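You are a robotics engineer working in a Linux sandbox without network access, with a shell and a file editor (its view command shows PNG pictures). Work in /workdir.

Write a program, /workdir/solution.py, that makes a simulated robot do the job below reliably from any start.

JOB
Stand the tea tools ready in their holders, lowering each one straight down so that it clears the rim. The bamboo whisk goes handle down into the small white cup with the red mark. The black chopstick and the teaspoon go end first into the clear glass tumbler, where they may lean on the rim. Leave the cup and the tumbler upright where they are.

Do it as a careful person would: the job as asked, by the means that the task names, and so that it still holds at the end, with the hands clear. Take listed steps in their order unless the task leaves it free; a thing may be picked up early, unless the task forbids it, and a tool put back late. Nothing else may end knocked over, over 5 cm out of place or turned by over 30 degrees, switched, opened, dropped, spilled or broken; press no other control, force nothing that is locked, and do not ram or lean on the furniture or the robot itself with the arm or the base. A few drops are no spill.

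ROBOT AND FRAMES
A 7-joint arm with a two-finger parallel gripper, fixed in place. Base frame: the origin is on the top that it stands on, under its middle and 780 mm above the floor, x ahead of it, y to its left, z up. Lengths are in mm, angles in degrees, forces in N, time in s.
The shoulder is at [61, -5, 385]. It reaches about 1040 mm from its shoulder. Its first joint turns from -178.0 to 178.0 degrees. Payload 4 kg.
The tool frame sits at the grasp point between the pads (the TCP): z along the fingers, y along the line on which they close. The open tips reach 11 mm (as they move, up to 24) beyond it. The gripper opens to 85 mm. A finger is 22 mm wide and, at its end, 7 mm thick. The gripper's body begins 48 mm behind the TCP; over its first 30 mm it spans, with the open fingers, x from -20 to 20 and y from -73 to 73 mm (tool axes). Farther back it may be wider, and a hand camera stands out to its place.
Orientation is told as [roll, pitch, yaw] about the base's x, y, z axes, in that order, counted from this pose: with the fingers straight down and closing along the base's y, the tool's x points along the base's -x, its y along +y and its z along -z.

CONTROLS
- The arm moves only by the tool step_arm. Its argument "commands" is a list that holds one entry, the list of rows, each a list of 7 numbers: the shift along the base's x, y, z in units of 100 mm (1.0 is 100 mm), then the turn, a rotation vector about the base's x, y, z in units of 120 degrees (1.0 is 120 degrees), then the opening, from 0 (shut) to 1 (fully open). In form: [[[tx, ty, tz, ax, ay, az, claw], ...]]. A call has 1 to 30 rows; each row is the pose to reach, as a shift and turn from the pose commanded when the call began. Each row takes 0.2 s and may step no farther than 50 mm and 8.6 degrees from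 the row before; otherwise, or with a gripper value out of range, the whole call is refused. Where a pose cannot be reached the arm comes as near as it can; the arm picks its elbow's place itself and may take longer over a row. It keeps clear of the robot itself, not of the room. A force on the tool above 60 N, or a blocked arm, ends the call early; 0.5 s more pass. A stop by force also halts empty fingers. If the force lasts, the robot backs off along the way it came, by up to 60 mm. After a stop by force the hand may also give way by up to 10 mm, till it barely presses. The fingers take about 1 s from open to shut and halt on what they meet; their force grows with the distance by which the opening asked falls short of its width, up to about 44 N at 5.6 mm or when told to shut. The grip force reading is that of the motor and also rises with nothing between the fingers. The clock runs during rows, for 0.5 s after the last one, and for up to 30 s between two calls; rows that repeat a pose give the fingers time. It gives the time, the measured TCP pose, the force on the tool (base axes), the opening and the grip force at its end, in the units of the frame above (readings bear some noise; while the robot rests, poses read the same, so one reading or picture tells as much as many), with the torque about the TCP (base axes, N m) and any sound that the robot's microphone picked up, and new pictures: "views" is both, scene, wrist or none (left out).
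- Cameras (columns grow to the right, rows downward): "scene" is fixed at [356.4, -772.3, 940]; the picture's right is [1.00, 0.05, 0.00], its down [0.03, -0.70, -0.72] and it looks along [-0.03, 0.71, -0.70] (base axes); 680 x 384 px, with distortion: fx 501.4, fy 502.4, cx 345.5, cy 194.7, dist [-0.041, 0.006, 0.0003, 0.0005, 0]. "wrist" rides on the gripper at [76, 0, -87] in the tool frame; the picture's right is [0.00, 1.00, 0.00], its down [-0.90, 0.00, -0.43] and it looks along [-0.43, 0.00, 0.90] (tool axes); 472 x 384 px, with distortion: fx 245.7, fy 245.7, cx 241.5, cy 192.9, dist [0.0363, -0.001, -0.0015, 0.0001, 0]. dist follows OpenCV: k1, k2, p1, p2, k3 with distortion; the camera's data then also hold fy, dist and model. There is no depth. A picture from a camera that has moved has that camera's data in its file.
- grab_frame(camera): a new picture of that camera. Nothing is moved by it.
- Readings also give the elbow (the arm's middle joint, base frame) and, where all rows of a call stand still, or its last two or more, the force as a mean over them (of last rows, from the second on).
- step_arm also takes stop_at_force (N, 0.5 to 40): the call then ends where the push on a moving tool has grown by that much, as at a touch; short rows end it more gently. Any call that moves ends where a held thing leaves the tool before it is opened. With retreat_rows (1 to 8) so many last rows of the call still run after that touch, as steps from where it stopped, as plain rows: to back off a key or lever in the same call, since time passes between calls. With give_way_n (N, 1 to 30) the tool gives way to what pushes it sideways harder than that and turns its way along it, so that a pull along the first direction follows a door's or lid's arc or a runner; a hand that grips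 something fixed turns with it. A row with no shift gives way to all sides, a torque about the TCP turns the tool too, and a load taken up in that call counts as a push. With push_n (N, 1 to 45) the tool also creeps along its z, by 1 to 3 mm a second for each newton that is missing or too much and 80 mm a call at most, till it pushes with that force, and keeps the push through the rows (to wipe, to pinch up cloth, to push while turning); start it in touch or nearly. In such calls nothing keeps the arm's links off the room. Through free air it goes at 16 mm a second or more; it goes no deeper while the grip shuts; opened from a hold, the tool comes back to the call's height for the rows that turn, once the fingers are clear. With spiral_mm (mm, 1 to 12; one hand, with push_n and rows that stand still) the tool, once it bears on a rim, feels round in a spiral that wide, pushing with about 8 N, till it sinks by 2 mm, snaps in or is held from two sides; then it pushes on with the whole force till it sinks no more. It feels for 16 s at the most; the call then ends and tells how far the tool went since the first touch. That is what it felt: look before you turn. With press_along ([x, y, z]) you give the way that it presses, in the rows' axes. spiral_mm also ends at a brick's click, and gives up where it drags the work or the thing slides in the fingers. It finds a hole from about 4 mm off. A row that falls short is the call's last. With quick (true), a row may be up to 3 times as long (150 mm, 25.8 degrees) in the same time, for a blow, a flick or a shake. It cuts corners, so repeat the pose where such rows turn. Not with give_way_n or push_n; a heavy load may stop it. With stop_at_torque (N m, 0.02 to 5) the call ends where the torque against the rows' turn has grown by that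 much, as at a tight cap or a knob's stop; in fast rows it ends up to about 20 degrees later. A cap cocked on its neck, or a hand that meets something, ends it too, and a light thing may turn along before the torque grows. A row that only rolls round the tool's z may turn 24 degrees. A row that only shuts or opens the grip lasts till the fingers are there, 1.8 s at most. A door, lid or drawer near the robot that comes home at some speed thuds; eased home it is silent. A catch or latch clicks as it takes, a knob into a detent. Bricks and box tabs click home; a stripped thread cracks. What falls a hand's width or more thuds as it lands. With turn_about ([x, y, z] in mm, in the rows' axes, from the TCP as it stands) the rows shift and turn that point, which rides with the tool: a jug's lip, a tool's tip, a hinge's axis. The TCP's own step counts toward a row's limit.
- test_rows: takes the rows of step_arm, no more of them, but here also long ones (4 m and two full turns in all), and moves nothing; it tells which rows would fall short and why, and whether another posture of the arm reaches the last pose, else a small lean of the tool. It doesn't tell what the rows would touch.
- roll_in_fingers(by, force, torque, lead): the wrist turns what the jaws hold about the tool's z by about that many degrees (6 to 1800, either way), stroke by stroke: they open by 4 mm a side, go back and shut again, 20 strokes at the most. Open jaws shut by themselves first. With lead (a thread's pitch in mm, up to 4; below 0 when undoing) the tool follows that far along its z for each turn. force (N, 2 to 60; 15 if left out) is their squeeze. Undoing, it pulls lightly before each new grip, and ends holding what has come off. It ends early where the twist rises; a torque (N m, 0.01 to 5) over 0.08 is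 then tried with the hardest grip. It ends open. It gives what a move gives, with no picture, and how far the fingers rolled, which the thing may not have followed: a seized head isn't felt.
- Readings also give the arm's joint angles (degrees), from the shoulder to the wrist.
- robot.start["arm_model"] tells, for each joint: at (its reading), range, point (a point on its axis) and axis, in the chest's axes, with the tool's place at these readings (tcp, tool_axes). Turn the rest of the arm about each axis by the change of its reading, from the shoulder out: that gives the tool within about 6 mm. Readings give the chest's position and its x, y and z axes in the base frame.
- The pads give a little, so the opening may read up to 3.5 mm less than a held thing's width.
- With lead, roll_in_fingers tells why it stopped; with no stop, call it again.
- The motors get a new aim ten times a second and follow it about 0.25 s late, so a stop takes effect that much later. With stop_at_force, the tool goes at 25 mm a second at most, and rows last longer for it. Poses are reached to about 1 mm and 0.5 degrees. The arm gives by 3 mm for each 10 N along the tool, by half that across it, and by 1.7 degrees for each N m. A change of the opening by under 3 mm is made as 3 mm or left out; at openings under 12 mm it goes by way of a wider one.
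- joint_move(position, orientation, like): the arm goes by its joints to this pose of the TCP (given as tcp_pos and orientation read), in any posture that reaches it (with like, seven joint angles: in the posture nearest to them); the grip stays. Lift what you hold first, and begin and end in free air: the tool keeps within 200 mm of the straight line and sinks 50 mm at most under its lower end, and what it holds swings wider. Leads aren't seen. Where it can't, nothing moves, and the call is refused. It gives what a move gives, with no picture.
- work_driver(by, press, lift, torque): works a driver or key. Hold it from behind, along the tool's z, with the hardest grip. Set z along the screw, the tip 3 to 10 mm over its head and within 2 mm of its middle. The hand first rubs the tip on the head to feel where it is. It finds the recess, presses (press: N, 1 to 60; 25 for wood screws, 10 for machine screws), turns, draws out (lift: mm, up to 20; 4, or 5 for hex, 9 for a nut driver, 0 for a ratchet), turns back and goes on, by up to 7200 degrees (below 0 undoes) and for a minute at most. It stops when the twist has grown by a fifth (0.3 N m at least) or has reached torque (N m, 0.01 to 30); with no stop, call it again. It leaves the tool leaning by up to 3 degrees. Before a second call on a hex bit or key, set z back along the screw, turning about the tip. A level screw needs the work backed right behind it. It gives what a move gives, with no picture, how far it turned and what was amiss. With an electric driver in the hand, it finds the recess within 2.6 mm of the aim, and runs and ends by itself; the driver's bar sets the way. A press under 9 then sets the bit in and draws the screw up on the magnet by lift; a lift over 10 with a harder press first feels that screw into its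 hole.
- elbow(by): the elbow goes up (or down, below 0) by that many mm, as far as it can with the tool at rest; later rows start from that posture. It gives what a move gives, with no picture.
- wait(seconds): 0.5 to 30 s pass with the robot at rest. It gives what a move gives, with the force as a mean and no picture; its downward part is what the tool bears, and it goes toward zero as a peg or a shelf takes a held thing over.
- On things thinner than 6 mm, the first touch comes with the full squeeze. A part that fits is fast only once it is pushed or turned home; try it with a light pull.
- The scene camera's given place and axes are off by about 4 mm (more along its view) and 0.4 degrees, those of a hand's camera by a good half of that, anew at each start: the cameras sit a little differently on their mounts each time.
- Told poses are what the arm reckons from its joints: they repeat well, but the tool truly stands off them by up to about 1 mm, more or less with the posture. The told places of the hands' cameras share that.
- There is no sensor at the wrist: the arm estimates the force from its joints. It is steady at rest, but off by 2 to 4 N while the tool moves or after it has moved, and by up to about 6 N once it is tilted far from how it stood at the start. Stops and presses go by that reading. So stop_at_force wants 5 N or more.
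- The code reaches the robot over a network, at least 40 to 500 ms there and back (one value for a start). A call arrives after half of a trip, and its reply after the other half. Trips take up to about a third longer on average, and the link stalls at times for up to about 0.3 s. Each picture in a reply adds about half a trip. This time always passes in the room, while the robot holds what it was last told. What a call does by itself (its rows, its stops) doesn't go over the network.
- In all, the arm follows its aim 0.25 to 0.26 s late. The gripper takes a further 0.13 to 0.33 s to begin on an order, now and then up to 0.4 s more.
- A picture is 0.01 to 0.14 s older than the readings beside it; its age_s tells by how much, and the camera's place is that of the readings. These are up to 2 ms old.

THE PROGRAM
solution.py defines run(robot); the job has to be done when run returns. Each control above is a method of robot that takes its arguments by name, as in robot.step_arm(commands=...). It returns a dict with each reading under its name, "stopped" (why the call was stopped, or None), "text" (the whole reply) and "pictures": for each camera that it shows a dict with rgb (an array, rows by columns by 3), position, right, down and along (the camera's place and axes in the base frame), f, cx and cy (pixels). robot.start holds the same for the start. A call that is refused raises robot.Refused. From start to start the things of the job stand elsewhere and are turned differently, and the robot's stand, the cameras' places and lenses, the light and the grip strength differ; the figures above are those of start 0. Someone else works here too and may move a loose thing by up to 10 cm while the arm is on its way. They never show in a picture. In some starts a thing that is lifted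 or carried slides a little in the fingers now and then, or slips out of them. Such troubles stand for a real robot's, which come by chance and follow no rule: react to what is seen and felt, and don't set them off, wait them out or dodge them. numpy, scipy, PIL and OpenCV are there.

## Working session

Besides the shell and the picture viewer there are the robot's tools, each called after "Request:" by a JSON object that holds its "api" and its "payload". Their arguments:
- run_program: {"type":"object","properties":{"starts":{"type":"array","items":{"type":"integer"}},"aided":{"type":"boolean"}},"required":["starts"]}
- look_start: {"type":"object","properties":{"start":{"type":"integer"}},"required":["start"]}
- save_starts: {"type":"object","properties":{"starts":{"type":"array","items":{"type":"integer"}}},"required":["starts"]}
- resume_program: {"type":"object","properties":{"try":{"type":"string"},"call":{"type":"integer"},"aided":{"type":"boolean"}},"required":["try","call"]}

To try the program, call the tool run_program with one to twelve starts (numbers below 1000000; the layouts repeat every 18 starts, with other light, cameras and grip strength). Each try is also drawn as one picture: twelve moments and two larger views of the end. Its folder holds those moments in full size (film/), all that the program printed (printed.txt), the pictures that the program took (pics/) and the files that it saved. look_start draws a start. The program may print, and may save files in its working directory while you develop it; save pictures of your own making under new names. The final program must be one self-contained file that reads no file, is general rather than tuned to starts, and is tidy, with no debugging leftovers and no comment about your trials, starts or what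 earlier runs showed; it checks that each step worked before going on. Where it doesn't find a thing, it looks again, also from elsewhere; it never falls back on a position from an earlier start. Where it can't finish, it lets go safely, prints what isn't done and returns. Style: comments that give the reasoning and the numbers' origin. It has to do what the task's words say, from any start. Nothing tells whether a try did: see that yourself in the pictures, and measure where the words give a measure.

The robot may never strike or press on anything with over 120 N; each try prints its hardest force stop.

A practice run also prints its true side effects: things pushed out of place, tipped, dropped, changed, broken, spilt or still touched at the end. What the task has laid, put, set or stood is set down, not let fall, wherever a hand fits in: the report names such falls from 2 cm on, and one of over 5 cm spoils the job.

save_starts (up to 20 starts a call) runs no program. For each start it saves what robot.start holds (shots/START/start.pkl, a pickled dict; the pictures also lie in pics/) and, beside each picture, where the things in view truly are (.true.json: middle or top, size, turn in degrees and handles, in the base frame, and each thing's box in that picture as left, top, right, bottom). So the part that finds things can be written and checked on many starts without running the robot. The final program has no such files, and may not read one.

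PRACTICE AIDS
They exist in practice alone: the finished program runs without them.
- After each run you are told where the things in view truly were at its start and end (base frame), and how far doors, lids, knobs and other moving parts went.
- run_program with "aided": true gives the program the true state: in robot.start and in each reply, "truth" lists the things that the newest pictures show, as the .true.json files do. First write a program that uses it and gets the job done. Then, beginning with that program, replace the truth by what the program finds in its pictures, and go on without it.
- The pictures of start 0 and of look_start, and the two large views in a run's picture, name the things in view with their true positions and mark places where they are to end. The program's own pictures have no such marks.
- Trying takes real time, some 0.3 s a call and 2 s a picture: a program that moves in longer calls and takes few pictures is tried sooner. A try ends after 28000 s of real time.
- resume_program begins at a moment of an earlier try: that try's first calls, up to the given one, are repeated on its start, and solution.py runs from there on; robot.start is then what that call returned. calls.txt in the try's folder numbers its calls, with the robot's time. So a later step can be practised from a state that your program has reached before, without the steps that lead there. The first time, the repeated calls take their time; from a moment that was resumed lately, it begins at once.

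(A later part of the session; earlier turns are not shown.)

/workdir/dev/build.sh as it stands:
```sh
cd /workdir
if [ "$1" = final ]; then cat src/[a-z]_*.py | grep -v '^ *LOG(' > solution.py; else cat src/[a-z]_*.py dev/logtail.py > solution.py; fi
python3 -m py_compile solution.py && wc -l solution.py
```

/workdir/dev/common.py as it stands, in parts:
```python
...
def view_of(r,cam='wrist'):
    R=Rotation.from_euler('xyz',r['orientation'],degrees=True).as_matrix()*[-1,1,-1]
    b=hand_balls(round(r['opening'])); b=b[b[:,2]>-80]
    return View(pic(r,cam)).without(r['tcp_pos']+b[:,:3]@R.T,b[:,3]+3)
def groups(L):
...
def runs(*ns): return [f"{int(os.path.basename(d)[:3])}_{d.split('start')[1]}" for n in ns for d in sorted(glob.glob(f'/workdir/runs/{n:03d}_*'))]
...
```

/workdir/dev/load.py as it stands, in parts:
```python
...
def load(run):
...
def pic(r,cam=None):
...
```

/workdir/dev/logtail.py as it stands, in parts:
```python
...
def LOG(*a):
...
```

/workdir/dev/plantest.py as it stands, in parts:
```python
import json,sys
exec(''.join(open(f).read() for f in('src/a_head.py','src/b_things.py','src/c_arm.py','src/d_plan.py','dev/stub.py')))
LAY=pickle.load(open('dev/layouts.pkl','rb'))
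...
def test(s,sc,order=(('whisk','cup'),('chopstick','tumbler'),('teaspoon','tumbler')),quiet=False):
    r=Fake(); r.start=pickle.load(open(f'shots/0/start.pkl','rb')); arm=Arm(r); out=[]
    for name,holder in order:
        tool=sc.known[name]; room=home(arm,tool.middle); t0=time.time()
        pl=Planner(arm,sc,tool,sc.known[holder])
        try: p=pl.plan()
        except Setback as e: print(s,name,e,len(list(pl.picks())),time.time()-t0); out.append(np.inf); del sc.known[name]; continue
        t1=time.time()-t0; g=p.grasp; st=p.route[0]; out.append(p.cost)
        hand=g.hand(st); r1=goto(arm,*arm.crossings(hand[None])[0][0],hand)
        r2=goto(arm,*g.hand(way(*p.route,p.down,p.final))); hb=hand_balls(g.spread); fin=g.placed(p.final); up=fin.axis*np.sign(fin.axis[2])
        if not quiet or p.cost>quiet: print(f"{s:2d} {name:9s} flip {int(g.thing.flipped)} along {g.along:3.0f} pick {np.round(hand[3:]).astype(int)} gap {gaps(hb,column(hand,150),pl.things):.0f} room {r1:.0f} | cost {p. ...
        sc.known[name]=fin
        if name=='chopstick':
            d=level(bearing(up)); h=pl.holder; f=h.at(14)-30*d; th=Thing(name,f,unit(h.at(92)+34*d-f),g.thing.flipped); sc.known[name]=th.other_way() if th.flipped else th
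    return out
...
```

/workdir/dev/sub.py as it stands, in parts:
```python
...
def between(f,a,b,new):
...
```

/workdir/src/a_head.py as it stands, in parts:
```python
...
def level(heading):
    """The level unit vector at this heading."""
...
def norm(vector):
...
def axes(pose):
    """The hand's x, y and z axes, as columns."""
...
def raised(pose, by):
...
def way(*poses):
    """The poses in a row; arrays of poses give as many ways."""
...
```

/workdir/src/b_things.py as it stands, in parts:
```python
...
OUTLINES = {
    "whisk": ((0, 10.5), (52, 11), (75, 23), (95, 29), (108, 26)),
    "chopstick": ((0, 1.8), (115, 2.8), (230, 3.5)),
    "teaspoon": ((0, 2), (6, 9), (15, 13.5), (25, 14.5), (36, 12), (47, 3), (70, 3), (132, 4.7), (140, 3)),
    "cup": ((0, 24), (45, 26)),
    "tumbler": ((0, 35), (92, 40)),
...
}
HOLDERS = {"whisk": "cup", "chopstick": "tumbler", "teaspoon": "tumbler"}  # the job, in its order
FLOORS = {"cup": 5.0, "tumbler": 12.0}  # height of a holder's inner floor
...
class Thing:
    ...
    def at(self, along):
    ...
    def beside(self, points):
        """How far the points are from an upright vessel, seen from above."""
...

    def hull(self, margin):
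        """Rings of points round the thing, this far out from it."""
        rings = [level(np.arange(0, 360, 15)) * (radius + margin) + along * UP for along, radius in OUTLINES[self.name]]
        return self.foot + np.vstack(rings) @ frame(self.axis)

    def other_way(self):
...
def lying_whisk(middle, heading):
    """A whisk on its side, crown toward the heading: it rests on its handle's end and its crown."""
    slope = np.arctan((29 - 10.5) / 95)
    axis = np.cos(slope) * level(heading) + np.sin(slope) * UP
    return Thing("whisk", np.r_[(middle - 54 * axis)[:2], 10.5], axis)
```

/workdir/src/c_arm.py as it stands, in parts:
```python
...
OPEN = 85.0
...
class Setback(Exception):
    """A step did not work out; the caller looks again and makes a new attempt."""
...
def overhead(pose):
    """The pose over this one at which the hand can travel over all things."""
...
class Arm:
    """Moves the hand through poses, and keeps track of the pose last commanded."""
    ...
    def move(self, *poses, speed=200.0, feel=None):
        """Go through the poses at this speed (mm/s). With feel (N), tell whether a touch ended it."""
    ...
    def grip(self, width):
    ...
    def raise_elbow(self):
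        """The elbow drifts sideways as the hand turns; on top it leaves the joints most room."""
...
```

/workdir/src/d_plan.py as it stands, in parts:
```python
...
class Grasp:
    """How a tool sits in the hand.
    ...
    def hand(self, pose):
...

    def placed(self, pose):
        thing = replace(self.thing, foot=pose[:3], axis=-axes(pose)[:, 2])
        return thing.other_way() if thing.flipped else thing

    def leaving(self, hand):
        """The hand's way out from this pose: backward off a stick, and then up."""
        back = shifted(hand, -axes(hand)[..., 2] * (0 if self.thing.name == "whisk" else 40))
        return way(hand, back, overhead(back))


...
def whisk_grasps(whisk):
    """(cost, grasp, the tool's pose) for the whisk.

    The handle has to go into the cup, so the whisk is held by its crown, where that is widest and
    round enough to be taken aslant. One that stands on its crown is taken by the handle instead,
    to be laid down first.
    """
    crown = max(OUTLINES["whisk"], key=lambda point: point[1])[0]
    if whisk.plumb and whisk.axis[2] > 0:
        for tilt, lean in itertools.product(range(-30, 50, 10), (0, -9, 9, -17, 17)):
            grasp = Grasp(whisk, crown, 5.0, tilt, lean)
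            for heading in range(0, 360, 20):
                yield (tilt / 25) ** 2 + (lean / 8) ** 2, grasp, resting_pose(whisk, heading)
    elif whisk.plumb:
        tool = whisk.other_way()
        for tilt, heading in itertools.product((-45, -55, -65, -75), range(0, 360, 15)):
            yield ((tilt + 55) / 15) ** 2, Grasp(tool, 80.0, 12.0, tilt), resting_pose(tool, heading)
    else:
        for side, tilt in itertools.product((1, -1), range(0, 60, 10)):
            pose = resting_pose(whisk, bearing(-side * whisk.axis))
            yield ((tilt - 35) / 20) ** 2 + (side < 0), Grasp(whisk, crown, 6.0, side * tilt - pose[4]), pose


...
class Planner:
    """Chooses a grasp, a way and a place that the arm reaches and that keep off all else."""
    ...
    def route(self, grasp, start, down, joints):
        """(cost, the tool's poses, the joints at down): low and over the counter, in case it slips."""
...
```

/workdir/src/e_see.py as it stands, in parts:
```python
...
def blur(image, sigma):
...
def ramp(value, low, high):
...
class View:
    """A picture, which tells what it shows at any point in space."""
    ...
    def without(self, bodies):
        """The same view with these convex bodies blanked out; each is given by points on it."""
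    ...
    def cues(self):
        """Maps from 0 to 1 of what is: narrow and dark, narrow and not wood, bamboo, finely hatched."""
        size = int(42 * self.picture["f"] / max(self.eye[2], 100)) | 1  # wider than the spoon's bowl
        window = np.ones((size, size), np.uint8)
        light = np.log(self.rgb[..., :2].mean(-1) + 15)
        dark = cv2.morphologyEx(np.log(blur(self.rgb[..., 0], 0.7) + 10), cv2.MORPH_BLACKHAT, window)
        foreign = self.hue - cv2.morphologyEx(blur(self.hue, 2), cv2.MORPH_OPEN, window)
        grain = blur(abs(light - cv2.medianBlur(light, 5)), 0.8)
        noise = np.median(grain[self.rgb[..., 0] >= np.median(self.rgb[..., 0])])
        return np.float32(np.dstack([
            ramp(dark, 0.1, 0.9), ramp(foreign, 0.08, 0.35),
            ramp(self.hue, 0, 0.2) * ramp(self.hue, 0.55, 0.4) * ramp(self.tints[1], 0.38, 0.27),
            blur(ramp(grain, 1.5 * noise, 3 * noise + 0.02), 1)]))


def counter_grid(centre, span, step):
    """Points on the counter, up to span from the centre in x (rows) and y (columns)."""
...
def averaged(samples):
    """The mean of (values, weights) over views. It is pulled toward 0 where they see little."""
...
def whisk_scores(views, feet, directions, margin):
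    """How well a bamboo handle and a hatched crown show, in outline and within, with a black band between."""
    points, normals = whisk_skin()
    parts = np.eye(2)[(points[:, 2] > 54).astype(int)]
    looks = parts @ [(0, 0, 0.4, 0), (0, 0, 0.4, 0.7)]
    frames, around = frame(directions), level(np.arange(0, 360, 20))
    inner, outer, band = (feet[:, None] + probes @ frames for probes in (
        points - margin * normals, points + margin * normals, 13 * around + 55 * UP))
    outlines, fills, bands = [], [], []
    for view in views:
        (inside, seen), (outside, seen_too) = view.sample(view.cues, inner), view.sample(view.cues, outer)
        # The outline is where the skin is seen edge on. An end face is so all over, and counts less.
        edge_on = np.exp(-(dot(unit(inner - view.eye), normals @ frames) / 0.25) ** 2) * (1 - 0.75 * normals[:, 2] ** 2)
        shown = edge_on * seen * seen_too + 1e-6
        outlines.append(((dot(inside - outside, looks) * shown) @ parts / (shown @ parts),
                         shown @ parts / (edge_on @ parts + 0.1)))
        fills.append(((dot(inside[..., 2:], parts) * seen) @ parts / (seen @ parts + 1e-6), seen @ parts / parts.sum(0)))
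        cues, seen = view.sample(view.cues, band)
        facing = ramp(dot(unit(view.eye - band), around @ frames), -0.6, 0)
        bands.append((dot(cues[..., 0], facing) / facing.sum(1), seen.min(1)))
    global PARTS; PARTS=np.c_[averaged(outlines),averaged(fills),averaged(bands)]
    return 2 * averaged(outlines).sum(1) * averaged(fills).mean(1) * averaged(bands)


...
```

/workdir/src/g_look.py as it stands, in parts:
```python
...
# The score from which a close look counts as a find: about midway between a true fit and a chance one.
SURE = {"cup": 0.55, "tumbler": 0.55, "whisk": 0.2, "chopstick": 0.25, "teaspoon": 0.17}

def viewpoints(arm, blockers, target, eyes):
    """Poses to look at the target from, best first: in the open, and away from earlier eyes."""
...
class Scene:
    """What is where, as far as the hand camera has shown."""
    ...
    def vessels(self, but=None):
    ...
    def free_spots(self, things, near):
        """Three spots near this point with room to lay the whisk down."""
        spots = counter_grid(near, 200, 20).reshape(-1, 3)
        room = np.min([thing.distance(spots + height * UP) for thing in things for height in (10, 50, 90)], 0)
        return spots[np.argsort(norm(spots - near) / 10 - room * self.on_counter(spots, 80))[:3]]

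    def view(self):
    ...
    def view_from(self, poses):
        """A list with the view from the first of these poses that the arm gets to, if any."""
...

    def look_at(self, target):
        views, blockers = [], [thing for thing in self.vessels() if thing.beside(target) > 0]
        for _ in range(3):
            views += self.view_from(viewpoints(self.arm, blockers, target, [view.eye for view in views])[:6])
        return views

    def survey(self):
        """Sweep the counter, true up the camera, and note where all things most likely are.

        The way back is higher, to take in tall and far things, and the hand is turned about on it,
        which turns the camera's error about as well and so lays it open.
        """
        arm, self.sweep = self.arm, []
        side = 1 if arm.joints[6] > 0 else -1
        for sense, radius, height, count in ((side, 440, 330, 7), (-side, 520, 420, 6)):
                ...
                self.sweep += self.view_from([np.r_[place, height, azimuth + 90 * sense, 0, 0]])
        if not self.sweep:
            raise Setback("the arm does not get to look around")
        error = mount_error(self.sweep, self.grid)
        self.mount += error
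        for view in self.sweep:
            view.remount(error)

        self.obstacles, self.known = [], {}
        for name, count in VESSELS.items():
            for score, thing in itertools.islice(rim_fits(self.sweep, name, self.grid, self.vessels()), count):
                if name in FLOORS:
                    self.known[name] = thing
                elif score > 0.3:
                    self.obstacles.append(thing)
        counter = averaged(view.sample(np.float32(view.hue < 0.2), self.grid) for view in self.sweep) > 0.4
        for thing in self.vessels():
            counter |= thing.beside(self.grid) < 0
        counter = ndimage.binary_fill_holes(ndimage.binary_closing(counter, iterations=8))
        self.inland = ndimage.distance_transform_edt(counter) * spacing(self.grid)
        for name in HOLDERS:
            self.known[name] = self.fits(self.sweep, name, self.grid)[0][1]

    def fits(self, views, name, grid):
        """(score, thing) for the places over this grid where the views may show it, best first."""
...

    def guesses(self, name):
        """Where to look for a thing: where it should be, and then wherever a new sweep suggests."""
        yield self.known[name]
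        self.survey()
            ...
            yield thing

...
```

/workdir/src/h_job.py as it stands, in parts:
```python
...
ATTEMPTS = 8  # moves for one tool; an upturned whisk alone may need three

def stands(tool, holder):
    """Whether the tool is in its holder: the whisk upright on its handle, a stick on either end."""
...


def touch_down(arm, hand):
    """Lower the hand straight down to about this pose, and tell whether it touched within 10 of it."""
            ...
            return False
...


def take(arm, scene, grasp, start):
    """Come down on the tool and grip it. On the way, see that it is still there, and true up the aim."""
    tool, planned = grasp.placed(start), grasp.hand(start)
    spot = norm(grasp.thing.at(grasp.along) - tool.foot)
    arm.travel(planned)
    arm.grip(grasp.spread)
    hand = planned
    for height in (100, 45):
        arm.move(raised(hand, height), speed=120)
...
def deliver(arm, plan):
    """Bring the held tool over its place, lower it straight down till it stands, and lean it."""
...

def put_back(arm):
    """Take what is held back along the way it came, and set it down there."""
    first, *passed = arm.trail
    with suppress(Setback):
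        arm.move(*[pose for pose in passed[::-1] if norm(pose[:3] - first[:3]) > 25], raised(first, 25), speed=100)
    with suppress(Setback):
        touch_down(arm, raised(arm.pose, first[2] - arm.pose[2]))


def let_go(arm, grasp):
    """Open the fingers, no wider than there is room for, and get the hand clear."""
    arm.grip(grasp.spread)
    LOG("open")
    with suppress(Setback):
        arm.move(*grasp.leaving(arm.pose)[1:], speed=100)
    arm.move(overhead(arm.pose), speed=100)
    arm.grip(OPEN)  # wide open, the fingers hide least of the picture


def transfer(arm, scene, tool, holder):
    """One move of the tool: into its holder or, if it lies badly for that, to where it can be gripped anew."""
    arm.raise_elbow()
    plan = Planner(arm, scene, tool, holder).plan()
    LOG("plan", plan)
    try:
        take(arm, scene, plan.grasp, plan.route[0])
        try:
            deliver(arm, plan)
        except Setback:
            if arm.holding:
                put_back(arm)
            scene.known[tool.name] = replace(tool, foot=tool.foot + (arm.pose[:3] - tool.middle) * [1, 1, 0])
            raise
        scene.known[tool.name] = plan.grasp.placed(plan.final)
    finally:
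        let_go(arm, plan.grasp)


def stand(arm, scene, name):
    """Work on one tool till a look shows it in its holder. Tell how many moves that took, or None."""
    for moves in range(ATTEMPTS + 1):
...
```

```bash
cd /workdir/dev; export OMP_NUM_THREADS=1 OPENBLAS_NUM_THREADS=1; python3 - <<'EOF'
s=open('common.py').read()
s=s.replace("return View(pic(r,cam)).without(r['tcp_pos']+b[:,:3]@R.T,b[:,3]+3)","v=View(pic(r,cam)); c=level(np.arange(0,360,30))@v.axes.T\n    return v.without(r['tcp_pos']+R@x[:3]+(x[3]+3)*c for x in b)")
open('common.py','w').write(s)
EOF
cat > t10b.py <<'EOF'
from common import *
for run in runs(7,9,10):
    L=load(run); I=[];G=[]
    for r in [r for r in L[1:] if 'wrist' in r['pictures']][1:24:4]:
        v=view_of(r); l=v.rgb[...,:2].mean(-1); m=cv2.medianBlur(l,5); I.append(m[v.open>0]); G.append(blur(abs(l-m),.8)[v.open>0])
    I,G=map(np.concatenate,(I,G)); print(run,[round(float(np.percentile(G[(I>a)&(I<a+30)],35)),2) for a in range(10,200,30)])
EOF
python3 t10b.py
```

```text
7_20 [1.07, 1.07, 1.11, 1.21, 1.22, 1.25, 1.29]
7_21 [0.93, 0.9, 0.92, 0.97, 1.1, 1.07, 1.04]
7_22 [0.76, 0.77, 0.82, 0.95, 1.27, 1.05, 0.99]
7_26 [0.89, 0.89, 0.92, 0.99, 1.12, 1.05, 1.05]
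7_31 [0.89, 0.91, 0.95, 1.09, 1.48, 1.32, 0.95]
7_32 [0.8, 0.81, 0.89, 1.13, 1.21, 0.97, 0.94]
7_33 [1.51, 1.52, 1.54, 1.63, 1.62, 1.58, 1.55]
7_35 [0.44, 0.45, 0.47, 0.53, 0.58, 0.72, 0.54]
9_37 [0.71, 0.74, 0.81, 1.1, 0.99, 0.9, 0.9]
9_39 [0.63, 0.65, 0.69, 0.77, 0.81, 0.76, 0.84]
9_41 [0.43, 0.46, 0.51, 0.69, 0.8, 0.58, 0.63]
9_43 [0.62, 0.64, 0.69, 0.98, 1.06, 0.75, 0.77]
9_46 [1.09, 1.12, 1.14, 1.34, 1.48, 1.28, 1.31]
9_49 [1.53, 1.52, 1.53, 1.56, 1.71, 2.23, 1.4]
10_54 [0.87, 0.9, 0.93, 1.06, 1.2, 1.04, 1.02]
10_56 [1.01, 1.04, 1.04, 1.12, 1.23, 1.15, 1.11]
10_59 [1.51, 1.5, 1.54, 1.67, 1.92, 1.71, 1.6]
```

```bash
cd /workdir; export OMP_NUM_THREADS=1 OPENBLAS_NUM_THREADS=1; cat > /tmp/e1.py <<'EOF'
import sys; sys.path.insert(0,'dev'); from sub import *
sub('e_see.py','light = np.log(self.rgb[..., :2].mean(-1) + 15)','light = self.rgb[..., :2].mean(-1)')
sub('e_see.py','np.median(grain[self.rgb[..., 0] >= np.median(self.rgb[..., 0])])','np.median(grain)')
sub('e_see.py','ramp(grain, 1.5 * noise, 3 * noise + 0.02)','ramp(grain, 1.6 * noise, 3 * noise + 0.02 * light + 0.3)')
EOF
python3 /tmp/e1.py; cd dev; (python3 t11.py /tmp/r1.pkl 7 & python3 t11.py /tmp/r2.pkl 9 10; wait); python3 t12.py
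```

```text
in true 9 median 0.37 [0.07 0.33 0.81 0.87 0.55]
    10_56:73 0.23 [0.03 0.33 0.91 0.65 0.42] d 1 tilt 1/0
    10_54:95 0.24 [0.04 0.27 0.68 0.86 0.51] d 2 tilt 0/0
    10_59:73 0.26 [0.03 0.33 0.83 0.74 0.47] d 3 tilt 1/0
    9_41:94 0.3 [0.05 0.23 0.89 0.9  0.61] d 5 tilt 0/0
    9_43:92 0.37 [0.07 0.3  0.88 0.89 0.55] d 3 tilt 0/0
    10_54:71 0.38 [0.08 0.33 0.63 0.88 0.61] d 2 tilt 1/0
on true 21 median 0.39 [0.1  0.39 0.56 0.83 0.63]
    7_33:55 0.14 [0.12 0.16 0.61 0.19 0.65] d 2 tilt 0/0
    9_37:80 0.23 [0.11 0.19 0.59 0.66 0.63] d 2 tilt 180/180
    10_56:40 0.33 [0.1  0.43 0.53 0.63 0.53] d 1 tilt 0/0
    10_59:40 0.33 [0.11 0.39 0.56 0.61 0.56] d 1 tilt 0/0
    10_54:39 0.34 [0.08 0.35 0.43 0.85 0.62] d 2 tilt 0/0
    7_35:55 0.35 [0.12 0.29 0.51 0.79 0.64] d 3 tilt 0/0
in false 20 median 0.06 [0.06 0.16 0.27 0.31 0.47]
    9_39:44 0.13 [0.09 0.21 0.5  0.36 0.5 ] d 324 tilt 28/0
    7_35:68 0.1 [0.08 0.18 0.51 0.44 0.42] d 338 tilt 10/0
    7_21:62 0.1 [0.06 0.18 0.35 0.33 0.58] d 319 tilt 13/0
    7_32:69 0.08 [0.05 0.19 0.26 0.41 0.51] d 247 tilt 21/0
    9_43:43 0.08 [0.06 0.14 0.38 0.34 0.55] d 235 tilt 31/0
    7_20:64 0.07 [0.07 0.17 0.45 0.28 0.42] d 322 tilt 9/0
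on false 47 median 0.06 [0.04 0.15 0.22 0.4  0.52]
    9_49:47 0.14 [0.06 0.17 0.46 0.34 0.79] d 117 tilt 180/0
    9_46:83 0.13 [0.05 0.4  0.64 0.85 0.2 ] d 42 tilt 180/79
    10_56:48 0.12 [0.1  0.11 0.88 0.32 0.45] d 420 tilt 79/0
    7_31:54 0.12 [0.02 0.26 0.18 0.41 0.7 ] d 134 tilt 79/0
    7_21:50 0.11 [0.05 0.15 0.27 0.5  0.73] d 82 tilt 79/0
    10_54:45 0.11 [0.08 0.1  0.35 0.73 0.54] d 79 tilt 79/0
near wrong 34 median 0.1 [0.07 0.1  0.44 0.57 0.56]
    9_49:95 0.19 [0.13 0.11 0.78 0.59 0.6 ] d 17 tilt 19/32
    9_41:94 0.19 [0.05 0.18 0.79 0.78 0.55] d 6 tilt 24/0
    10_59:73 0.19 [0.02 0.32 0.53 0.69 0.44] d 14 tilt 16/0
    10_54:78 0.17 [0.05 0.25 0.42 0.84 0.45] d 13 tilt 24/0
    10_54:71 0.15 [0.03 0.14 0.54 0.82 0.63] d 4 tilt 17/0
    7_26:52 0.15 [0.12 0.14 0.48 0.47 0.59] d 1 tilt 180/0
far false 45 median 0.04 [0.03 0.14 0.2  0.29 0.45]
    10_56:48 0.12 [0.1  0.11 0.88 0.32 0.45] d 420 tilt 79/0
    7_31:54 0.12 [0.02 0.26 0.18 0.41 0.7 ] d 134 tilt 79/0
    9_49:95 0.09 [0.05 0.13 0.22 0.39 0.79] d 284 tilt 180/32
    10_56:73 0.09 [0.1  0.11 0.89 0.29 0.35] d 166 tilt 79/0
    9_49:56 0.08 [0.02 0.21 0.22 0.37 0.61] d 137 tilt 79/0
    9_49:47 0.08 [0.02 0.16 0.39 0.33 0.58] d 134 tilt 79/0
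```

```bash
cd /workdir; export OMP_NUM_THREADS=1 OPENBLAS_NUM_THREADS=1; cat > /tmp/e1.py <<'EOF'
import sys; sys.path.insert(0,'dev'); from sub import *
sub('e_see.py','''    global PARTS; PARTS=np.c_[averaged(outlines),averaged(fills),averaged(bands)]
''','')
sub('b_things.py','''    def hull(self''','''    def stands_in(self, holder):
        """Whether a tool is as the job wants it: a stick on either end, the whisk upright on its handle."""
        if self.name == "whisk":  # its crown is at most 11 off the cup's axis; leaning on the rim, at least 26
            return self.axis[2] > 0 and norm((self.at(CROWN) - holder.foot)[:2]) < 19
        return abs(self.axis[2]) > 0.6 and holder.beside(self.at(0 if self.axis[2] > 0 else self.length)) < 5

    def hull(self''')
sub('b_things.py','''HOLDERS = {''','''CROWN = 95  # from the whisk's foot to where it is widest
HOLDERS = {''')
sub('b_things.py','(29 - 10.5) / 95','(29 - 10.5) / CROWN')
sub('d_plan.py','''    crown = max(OUTLINES["whisk"], key=lambda point: point[1])[0]
''','')
sub('d_plan.py','Grasp(whisk, crown, 5.0','Grasp(whisk, CROWN, 5.0')
sub('d_plan.py','Grasp(whisk, crown, 6.0','Grasp(whisk, CROWN, 6.0')
between('d_plan.py','    def placed(','    def leaving','''    def held(self, hand):
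        """Where the tool is with the hand at this pose."""
        pose = hand - [0, 0, 0, 0, self.bend, self.skew]
        thing = replace(self.thing, foot=(pose + hand - self.hand(pose))[:3], axis=-axes(pose)[:, 2])
        return thing.other_way() if thing.flipped else thing

''')
sub('g_look.py','"whisk": 0.2,','"whisk": 0.15,')
sub('g_look.py','''        self.obstacles, self.known = [], {}
        for name, count''','''        self.obstacles = []
        for name, count''')
sub('g_look.py','''                    self.known[name] = thing
                elif''','''                    self.known.setdefault(name, thing)
                elif''')
sub('g_look.py','''            self.known[name] = self.fits(self.sweep, name, self.grid)[0][1]
''','''            if name not in self.known:
                self.known[name] = self.fits(self.sweep, name, self.grid)[0][1]
''')
between('g_look.py','    def look_at(','    def survey','')
between('g_look.py','    def guesses(',None,'''    def look_for(self, guess):
        """The thing as close views from three sides show it, if it is within 200 of the guess."""
        for _ in range(2):  # a thing that shows off to one side gets a look of its own
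            target, views = np.minimum(guess.middle, [np.inf, np.inf, 70]), []
            blockers = [thing for thing in self.vessels() if thing.beside(target) > 0]
            for _ in range(3):
                views += self.view_from(viewpoints(self.arm, blockers, target, [view.eye for view in views])[:6])
            score, guess = self.fits(views, guess.name, counter_grid(target, 200, 2))[0] if views else (0, guess)
            LOG("look", guess.name, score, guess)
            if score < SURE[guess.name]:
                break
            if norm((guess.middle - target)[:2]) < 70:
                return guess
        return None

    def guesses(self, name):
        """Where to look for a thing: where it should be, and then wherever a new sweep suggests."""
        yield self.known[name]
        self.survey()
        for _, thing in self.fits(self.sweep, name, self.grid)[:4]:
            yield thing

    def locate(self, name):
        """Find the thing as it is now."""
        for guess in self.guesses(name):
            if found := self.look_for(guess):
                self.known[name] = found
                return found
            # A spoon that was stood in the glass is in it if it lies nowhere near, and the glass still stands there.
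            if name == "teaspoon" and guess.stands_in(self.known["tumbler"]) and guess.stands_in(self.locate("tumbler")):
                return guess
        raise Setback(f"the {name} is nowhere to be seen")


''')
between('h_job.py','def stands(','def touch_down','')
sub('h_job.py','''    tool, planned = grasp.placed(start), grasp.hand(start)
''','''    hand = planned = grasp.hand(start)
    tool = grasp.held(planned)
''')
sub('h_job.py','''    hand = planned
    for height''','''    for height''')
between('h_job.py','def put_back(',None,'''def put_back(arm):
    """Set what is held down where it came from. It may have slid and hang low, so the way back is higher."""
    first, *passed = arm.trail
    with suppress(Setback):
        arm.move(*raised(way(*passed[::-1], first), 40), speed=100)
    with suppress(Setback):
        touch_down(arm, raised(arm.pose, first[2] - arm.pose[2]))


def let_go(arm, grasp, holder):
    """Open the fingers, no wider than there is room for, and get the hand clear."""
    arm.grip(grasp.spread)
    LOG("open")
    if grasp.held(arm.pose).stands_in(holder):
        with suppress(Setback):
            arm.move(*grasp.leaving(arm.pose)[1:], speed=100)
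    arm.move(overhead(arm.pose), speed=100)
    arm.grip(OPEN)  # wide open, the fingers hide least of the picture


def transfer(arm, scene, tool, holder):
    """One move of the tool: into its holder or, if it lies badly for that, to where it can be gripped anew."""
    arm.raise_elbow()
    plan = Planner(arm, scene, tool, holder).plan()
    LOG("plan", plan)
    try:
        take(arm, scene, plan.grasp, plan.route[0])
        try:
            deliver(arm, plan)
        except Setback:
            if arm.holding:
                put_back(arm)
            raise
        finally:
            scene.known[tool.name] = plan.grasp.held(arm.pose)
    finally:
        let_go(arm, plan.grasp, holder)


def stand(arm, scene, name):
    """Work on one tool till a look shows it in its holder."""
    moves = itertools.count()
    while not (tool := scene.locate(name)).stands_in(scene.known[HOLDERS[name]]):
        if next(moves) == ATTEMPTS:
            raise Setback(f"{ATTEMPTS} attempts did not get it there")
        holder = scene.locate(HOLDERS[name])
        try:
            transfer(arm, scene, tool, holder)
        except Setback as setback:
            print(f"The {name} needs another attempt: {setback}.")


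def run(robot):
    arm = Arm(robot)
    scene = Scene(arm)
    reports = {}
    # Work on a later tool may upset an earlier one, so a second round looks at each again.
    for name in [*HOLDERS] * 2:
        try:
            if not scene.known:
                scene.survey()
            stand(arm, scene, name)
            reports[name] = f"The {name} stands in the {HOLDERS[name]}."
        except (Setback, robot.Refused) as trouble:
            reports[name] = f"NOT DONE: the {name} is not known to stand in the {HOLDERS[name]}: {trouble}."
    print(*reports.values(), sep="\\n")
''')
EOF
python3 /tmp/e1.py; sed -i 's/fin=g.placed(p.final)/fin=g.held(g.hand(p.final))/' dev/plantest.py; sh dev/build.sh
```

```text
1339 solution.py
```

Request:
{"api": "run_program", "payload": {"starts": [33,37,46,49], "aided": true}}

```text
start 33: the program ran to its end; ended at 451 s after 367 calls; force stops 0; side effects: none; picture: runs/012_start33/film.png
truly, at the start (base frame, mm): bamboo whisk middle [441.0, -27.0, 54.0], turned 1.0 degrees; sake cup top [692.0, 253.0, 5.0], turned -119.0 degrees; teaspoon middle [509.0, -56.0, 7.0], turned -135.0 degrees; chopstick middle [339.0, -28.0, 4.0], turned -135.0 degrees; plastic cup middle [574.0, 175.0, 146.0], turned -135.0 degrees; plastic cup middle [574.0, 175.0, 141.0], turned -135.0 degrees; plastic cup middle [574.0, 175.0, 136.0], turned -135.0 degrees; plastic cup middle [574.0, 175.0, 131.0], turned -135.0 degrees; plastic cup middle [574.0, 175.0, 126.0], turned -135.0 degrees; plastic cup middle [574.0, 175.0, 121.0], turned -135.0 degrees; plastic cup middle [574.0, 175.0, 116.0], turned -135.0 degrees; plastic cup middle [574.0, 175.0, 111.0], turned -135.0 degrees; plastic cup middle [574.0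, 175.0, 106.0], turned -135.0 degrees; plastic cup middle [574.0, 175.0, 101.0], turned -135.0 degrees; plastic cup middle [574.0, 175.0, 96.0], turned -135.0 degrees; plastic cup middle [574.0, 175.0, 92.0], turned -135.0 degrees
truly, at the end (base frame, mm): bamboo whisk middle [694.0, 254.0, 59.0], turned 1.0 degrees; sake cup top [692.0, 253.0, 5.0], turned -119.0 degrees; teaspoon middle [379.0, -77.0, 80.0], turned -124.0 degrees; tumbler top [362.0, -105.0, 12.0], turned -107.0 degrees; chopstick middle [326.0, -85.0, 102.0], turned -30.0 degrees; tumbler middle [362.0, -105.0, 46.0], turned -107.0 degrees; steel mixing bowl middle [578.0, -266.0, 49.0], turned -135.0 degrees; plastic glove middle [196.0, -241.0, 2.0], its own corners [[163.0, -123.0, 0.0], [53.0, -215.0, 0.0], [122.0, -340.0, 16.0], [316.0, -269.0, 10.0]], 100% lying open; plastic glove middle [195.0, -252.0, 0.0], its own corners [[141.0, -126.0, 0.0], [49.0, -239.0, 0.0], [126.0, -366.0, 1.0], [329.0, -324.0, 0.0]], 100% lying open; small dish middle [633.0, -33.0, 12.0], turned -65.0 degrees; plastic cup middle [574.0, 175.0, 146.0], turned -135.0 degrees; plastic cup middle [574.0, 175.0, 141.0], turned -135.0 degrees; plastic cup middle [574.0, 175.0, 136.0], turned -135.0 degrees; plastic cup middle [574.0, 175.0, 131.0], turned -135.0 degrees; plastic cup middle [574.0, 175.0, 126.0], turned -135.0 degrees; small dish middle [698.0, -96.0, 12.0], turned -135.0 degrees
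truly, parts that move: kettle switch turns from 0 (shut) to 14 (open) degrees: 0 at the start, 0 to 0 on the way, 0 at the end; kettle lid turns from 0 (shut) to 82 (open) degrees: -0 at the start, -0 to -0 on the way, -0 at the end
The whisk stands in the cup.
The chopstick stands in the tumbler.
The teaspoon stands in the tumbler.

start 37: the program ran to its end; ended at 452 s after 288 calls; force stops 0; side effects: none; picture: runs/012_start37/film.png
truly, at the start (base frame, mm): bamboo whisk middle [508.0, 6.0, 54.0], turned 150.0 degrees; sake cup top [450.0, 135.0, 5.0], turned 134.0 degrees; teaspoon middle [460.0, -57.0, 7.0], turned -37.0 degrees; chopstick middle [339.0, -28.0, 4.0], turned -135.0 degrees; plastic cup middle [574.0, 175.0, 146.0], turned -135.0 degrees; plastic cup middle [574.0, 175.0, 141.0], turned -135.0 degrees; plastic cup middle [574.0, 175.0, 136.0], turned -135.0 degrees; plastic cup middle [574.0, 175.0, 131.0], turned -135.0 degrees; plastic cup middle [574.0, 175.0, 126.0], turned -135.0 degrees; plastic cup middle [574.0, 175.0, 121.0], turned -135.0 degrees; plastic cup middle [574.0, 175.0, 116.0], turned -135.0 degrees; plastic cup middle [574.0, 175.0, 111.0], turned -135.0 degrees; plastic cup middle [574.0, 175.0, 106.0], turned -135.0 degrees; plastic cup middle [574.0, 175.0, 101.0], turned -135.0 degrees; plastic cup middle [574.0, 175.0, 96.0], turned -135.0 degrees; plastic cup middle [574.0, 175.0, 92.0], turned -135.0 degrees
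truly, at the end (base frame, mm): bamboo whisk middle [448.0, 135.0, 59.0], turned 121.0 degrees; sake cup top [450.0, 135.0, 5.0], turned 134.0 degrees; teaspoon middle [375.0, -178.0, 67.0], turned -122.0 degrees; tumbler top [370.0, -190.0, 12.0], turned -141.0 degrees; chopstick middle [335.0, -167.0, 103.0], turned -30.0 degrees; tumbler middle [370.0, -190.0, 46.0], turned -141.0 degrees; small cup middle [450.0, 135.0, 23.0], turned 134.0 degrees; plastic cup middle [574.0, 175.0, 146.0], turned -135.0 degrees; plastic cup middle [574.0, 175.0, 141.0], turned -135.0 degrees; plastic cup middle [574.0, 175.0, 136.0], turned -135.0 degrees; plastic cup middle [574.0, 175.0, 131.0], turned -135.0 degrees; plastic cup middle [574.0, 175.0, 126.0], turned -135.0 degrees; plastic cup middle [574.0, 175.0, 121.0], turned -135.0 degrees; plastic cup middle [574.0, 175.0, 116.0], turned -135.0 degrees; plastic cup middle [574.0, 175.0, 111.0], turned -135.0 degrees; plastic cup middle [574.0, 175.0, 106.0], turned -135.0 degrees
truly, parts that move: kettle switch turns from 0 (shut) to 14 (open) degrees: 0 at the start, 0 to 0 on the way, 0 at the end; kettle lid turns from 0 (shut) to 82 (open) degrees: -0 at the start, -0 to -0 on the way, -0 at the end
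The whisk stands in the cup.
The chopstick stands in the tumbler.
The teaspoon stands in the tumbler.

start 46: the program ran to its end; ended at 358 s after 298 calls; force stops 0; side effects: none; picture: runs/012_start46/film.png
truly, at the start (base frame, mm): bamboo whisk middle [502.0, 69.0, 54.0], turned 107.0 degrees; sake cup top [667.0, 243.0, 5.0], turned -68.0 degrees; teaspoon middle [529.0, -11.0, 7.0], turned 44.0 degrees; tumbler top [393.0, -103.0, 12.0], turned 134.0 degrees; chopstick middle [340.0, -9.0, 4.0], turned -131.0 degrees; plastic cup middle [574.0, 175.0, 146.0], turned -135.0 degrees; plastic cup middle [574.0, 175.0, 141.0], turned -135.0 degrees; plastic cup middle [574.0, 175.0, 136.0], turned -135.0 degrees; plastic cup middle [574.0, 175.0, 131.0], turned -135.0 degrees; plastic cup middle [574.0, 175.0, 126.0], turned -135.0 degrees; plastic cup middle [574.0, 175.0, 121.0], turned -135.0 degrees; plastic cup middle [574.0, 175.0, 116.0], turned -135.0 degrees; plastic cup middle [574.0, 175.0, 111.0], turned -135.0 degrees; plastic cup middle [574.0, 175.0, 106.0], turned -135.0 degrees; plastic cup middle [574.0, 175.0, 101.0], turned -135.0 degrees; plastic cup middle [574.0, 175.0, 96.0], turned -135.0 degrees
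truly, at the end (base frame, mm): bamboo whisk middle [666.0, 243.0, 59.0], turned 107.0 degrees; sake cup top [667.0, 243.0, 5.0], turned -68.0 degrees; teaspoon middle [400.0, -92.0, 67.0], turned -120.0 degrees; tumbler top [393.0, -103.0, 12.0], turned 134.0 degrees; chopstick middle [359.0, -79.0, 102.0], turned -31.0 degrees; tumbler middle [393.0, -103.0, 46.0], turned 134.0 degrees; steel mixing bowl middle [578.0, -266.0, 49.0], turned -135.0 degrees; small dish middle [633.0, -33.0, 12.0], turned -65.0 degrees; plastic cup middle [574.0, 175.0, 146.0], turned -135.0 degrees; plastic cup middle [574.0, 175.0, 141.0], turned -135.0 degrees; plastic cup middle [574.0, 175.0, 136.0], turned -135.0 degrees; plastic cup middle [574.0, 175.0, 131.0], turned -135.0 degrees; plastic cup middle [574.0, 175.0, 126.0], turned -135.0 degrees; plastic cup middle [574.0, 175.0, 121.0], turned -135.0 degrees; plastic cup middle [574.0, 175.0, 116.0], turned -135.0 degrees; plastic cup middle [574.0, 175.0, 111.0], turned -135.0 degrees
truly, parts that move: kettle switch turns from 0 (shut) to 14 (open) degrees: 0 at the start, 0 to 0 on the way, 0 at the end; kettle lid turns from 0 (shut) to 82 (open) degrees: -0 at the start, -0 to -0 on the way, -0 at the end
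The whisk stands in the cup.
The chopstick stands in the tumbler.
The teaspoon stands in the tumbler.

start 49: the program ran to its end; ended at 630 s after 548 calls; force stops 7, the hardest at 78 N; side effects: none; picture: runs/012_start49/film.png
truly, at the start (base frame, mm): bamboo whisk middle [673.0, 214.0, 54.0], turned 53.0 degrees; sake cup top [746.0, 419.0, 5.0], turned -32.0 degrees; teaspoon middle [583.0, 185.0, 7.0], turned 155.0 degrees; tumbler top [469.0, 109.0, 12.0], turned -7.0 degrees; chopstick middle [424.0, 33.0, 4.0], turned -45.0 degrees; tumbler middle [470.0, 109.0, 46.0], turned -7.0 degrees; plastic cup middle [715.0, 317.0, 146.0], turned -135.0 degrees; plastic cup middle [715.0, 317.0, 141.0], turned -135.0 degrees; plastic cup middle [715.0, 317.0, 136.0], turned -135.0 degrees; plastic cup middle [715.0, 317.0, 131.0], turned -135.0 degrees; plastic cup middle [715.0, 317.0, 126.0], turned -135.0 degrees; plastic cup middle [715.0, 317.0, 121.0], turned -135.0 degrees; plastic cup middle [715.0, 317.0, 116.0], turned -135.0 degrees; plastic cup middle [715.0, 317.0, 111.0], turned -135.0 degrees; plastic cup middle [715.0, 317.0, 106.0], turned -135.0 degrees; plastic cup middle [715.0, 317.0, 101.0], turned -135.0 degrees
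truly, at the end (base frame, mm): bamboo whisk middle [749.0, 419.0, 59.0], turned -13.0 degrees; sake cup top [746.0, 419.0, 5.0], turned -32.0 degrees; teaspoon middle [635.0, 161.0, 8.0], turned 157.0 degrees; chopstick middle [427.0, 107.0, 104.0], turned -174.0 degrees; kettle lid middle [315.0, -535.0, 215.0], turned to -0.0 degrees (shut 0.0, open 82.0); kettle middle [295.0, -554.0, 114.0], turned -135.0 degrees; kettle switch middle [209.0, -503.0, 38.0], turned to 0.0 degrees (shut 0.0, open 14.0); kitchen scale middle [131.0, -315.0, 9.0], turned -132.0 degrees; kettle base middle [317.0, -532.0, 12.0], turned -135.0 degrees; measuring jug middle [67.0, -484.0, 73.0], turned 125.0 degrees; tin lid middle [-25.0, -385.0, 79.0], turned -143.0 degrees; plastic glove middle [525.0, -330.0, 0.0], its own corners [[430.0, -198.0, 0.0], [364.0, -343.0, 1.0], [562.0, -474.0, 0.0], [689.0, -301.0, 0.0]], 100% lying open; plastic glove middle [531.0, -332.0, 1.0], its own corners [[496.0, -193.0, 0.0], [379.0, -307.0, 1.0], [552.0, -473.0, 6.0], [686.0, -321.0, 6.0]], 100% lying open; plastic glove middle [336.0, -111.0, 0.0], its own corners [[282.0, 16.0, 0.0], [191.0, -98.0, 0.0], [268.0, -224.0, 1.0], [471.0, -182.0, 0.0]], 100% lying open; plastic glove middle [337.0, -99.0, 2.0], its own corners [[304.0, 18.0, 0.0], [194.0, -74.0, 0.0], [263.0, -199.0, 16.0], [457.0, -127.0, 10.0]], 100% lying open; matcha tin middle [-25.0, -385.0, 43.0], turned -143.0 degrees
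truly, parts that move: kettle lid turns from 0 (shut) to 82 (open) degrees: -0 at the start, -0 to -0 on the way, -0 at the end; kettle switch turns from 0 (shut) to 14 (open) degrees: 0 at the start, 0 to 0 on the way, 0 at the end; kitchen scale tare button slides from 0 (shut) to 2 (open) mm: -0 at the start, -0 to -0 on the way, -0 at the end; kitchen timer dial turns from 0 (shut) to 355 (open) degrees: 0 at the start, 0 to 0 on the way, 0 at the end
The teaspoon needs another attempt: the fingers did not get a good hold of it.
The teaspoon needs another attempt: it is no longer where it was.
The teaspoon needs another attempt: the move ended early (stopped in row 9: the held thing left the tool; the commanded pose is now the measured one).
The whisk stands in the cup.
The chopstick stands in the tumbler.
NOT DONE: the teaspoon is not known to stand in the tumbler: the teaspoon is nowhere to be seen.
```

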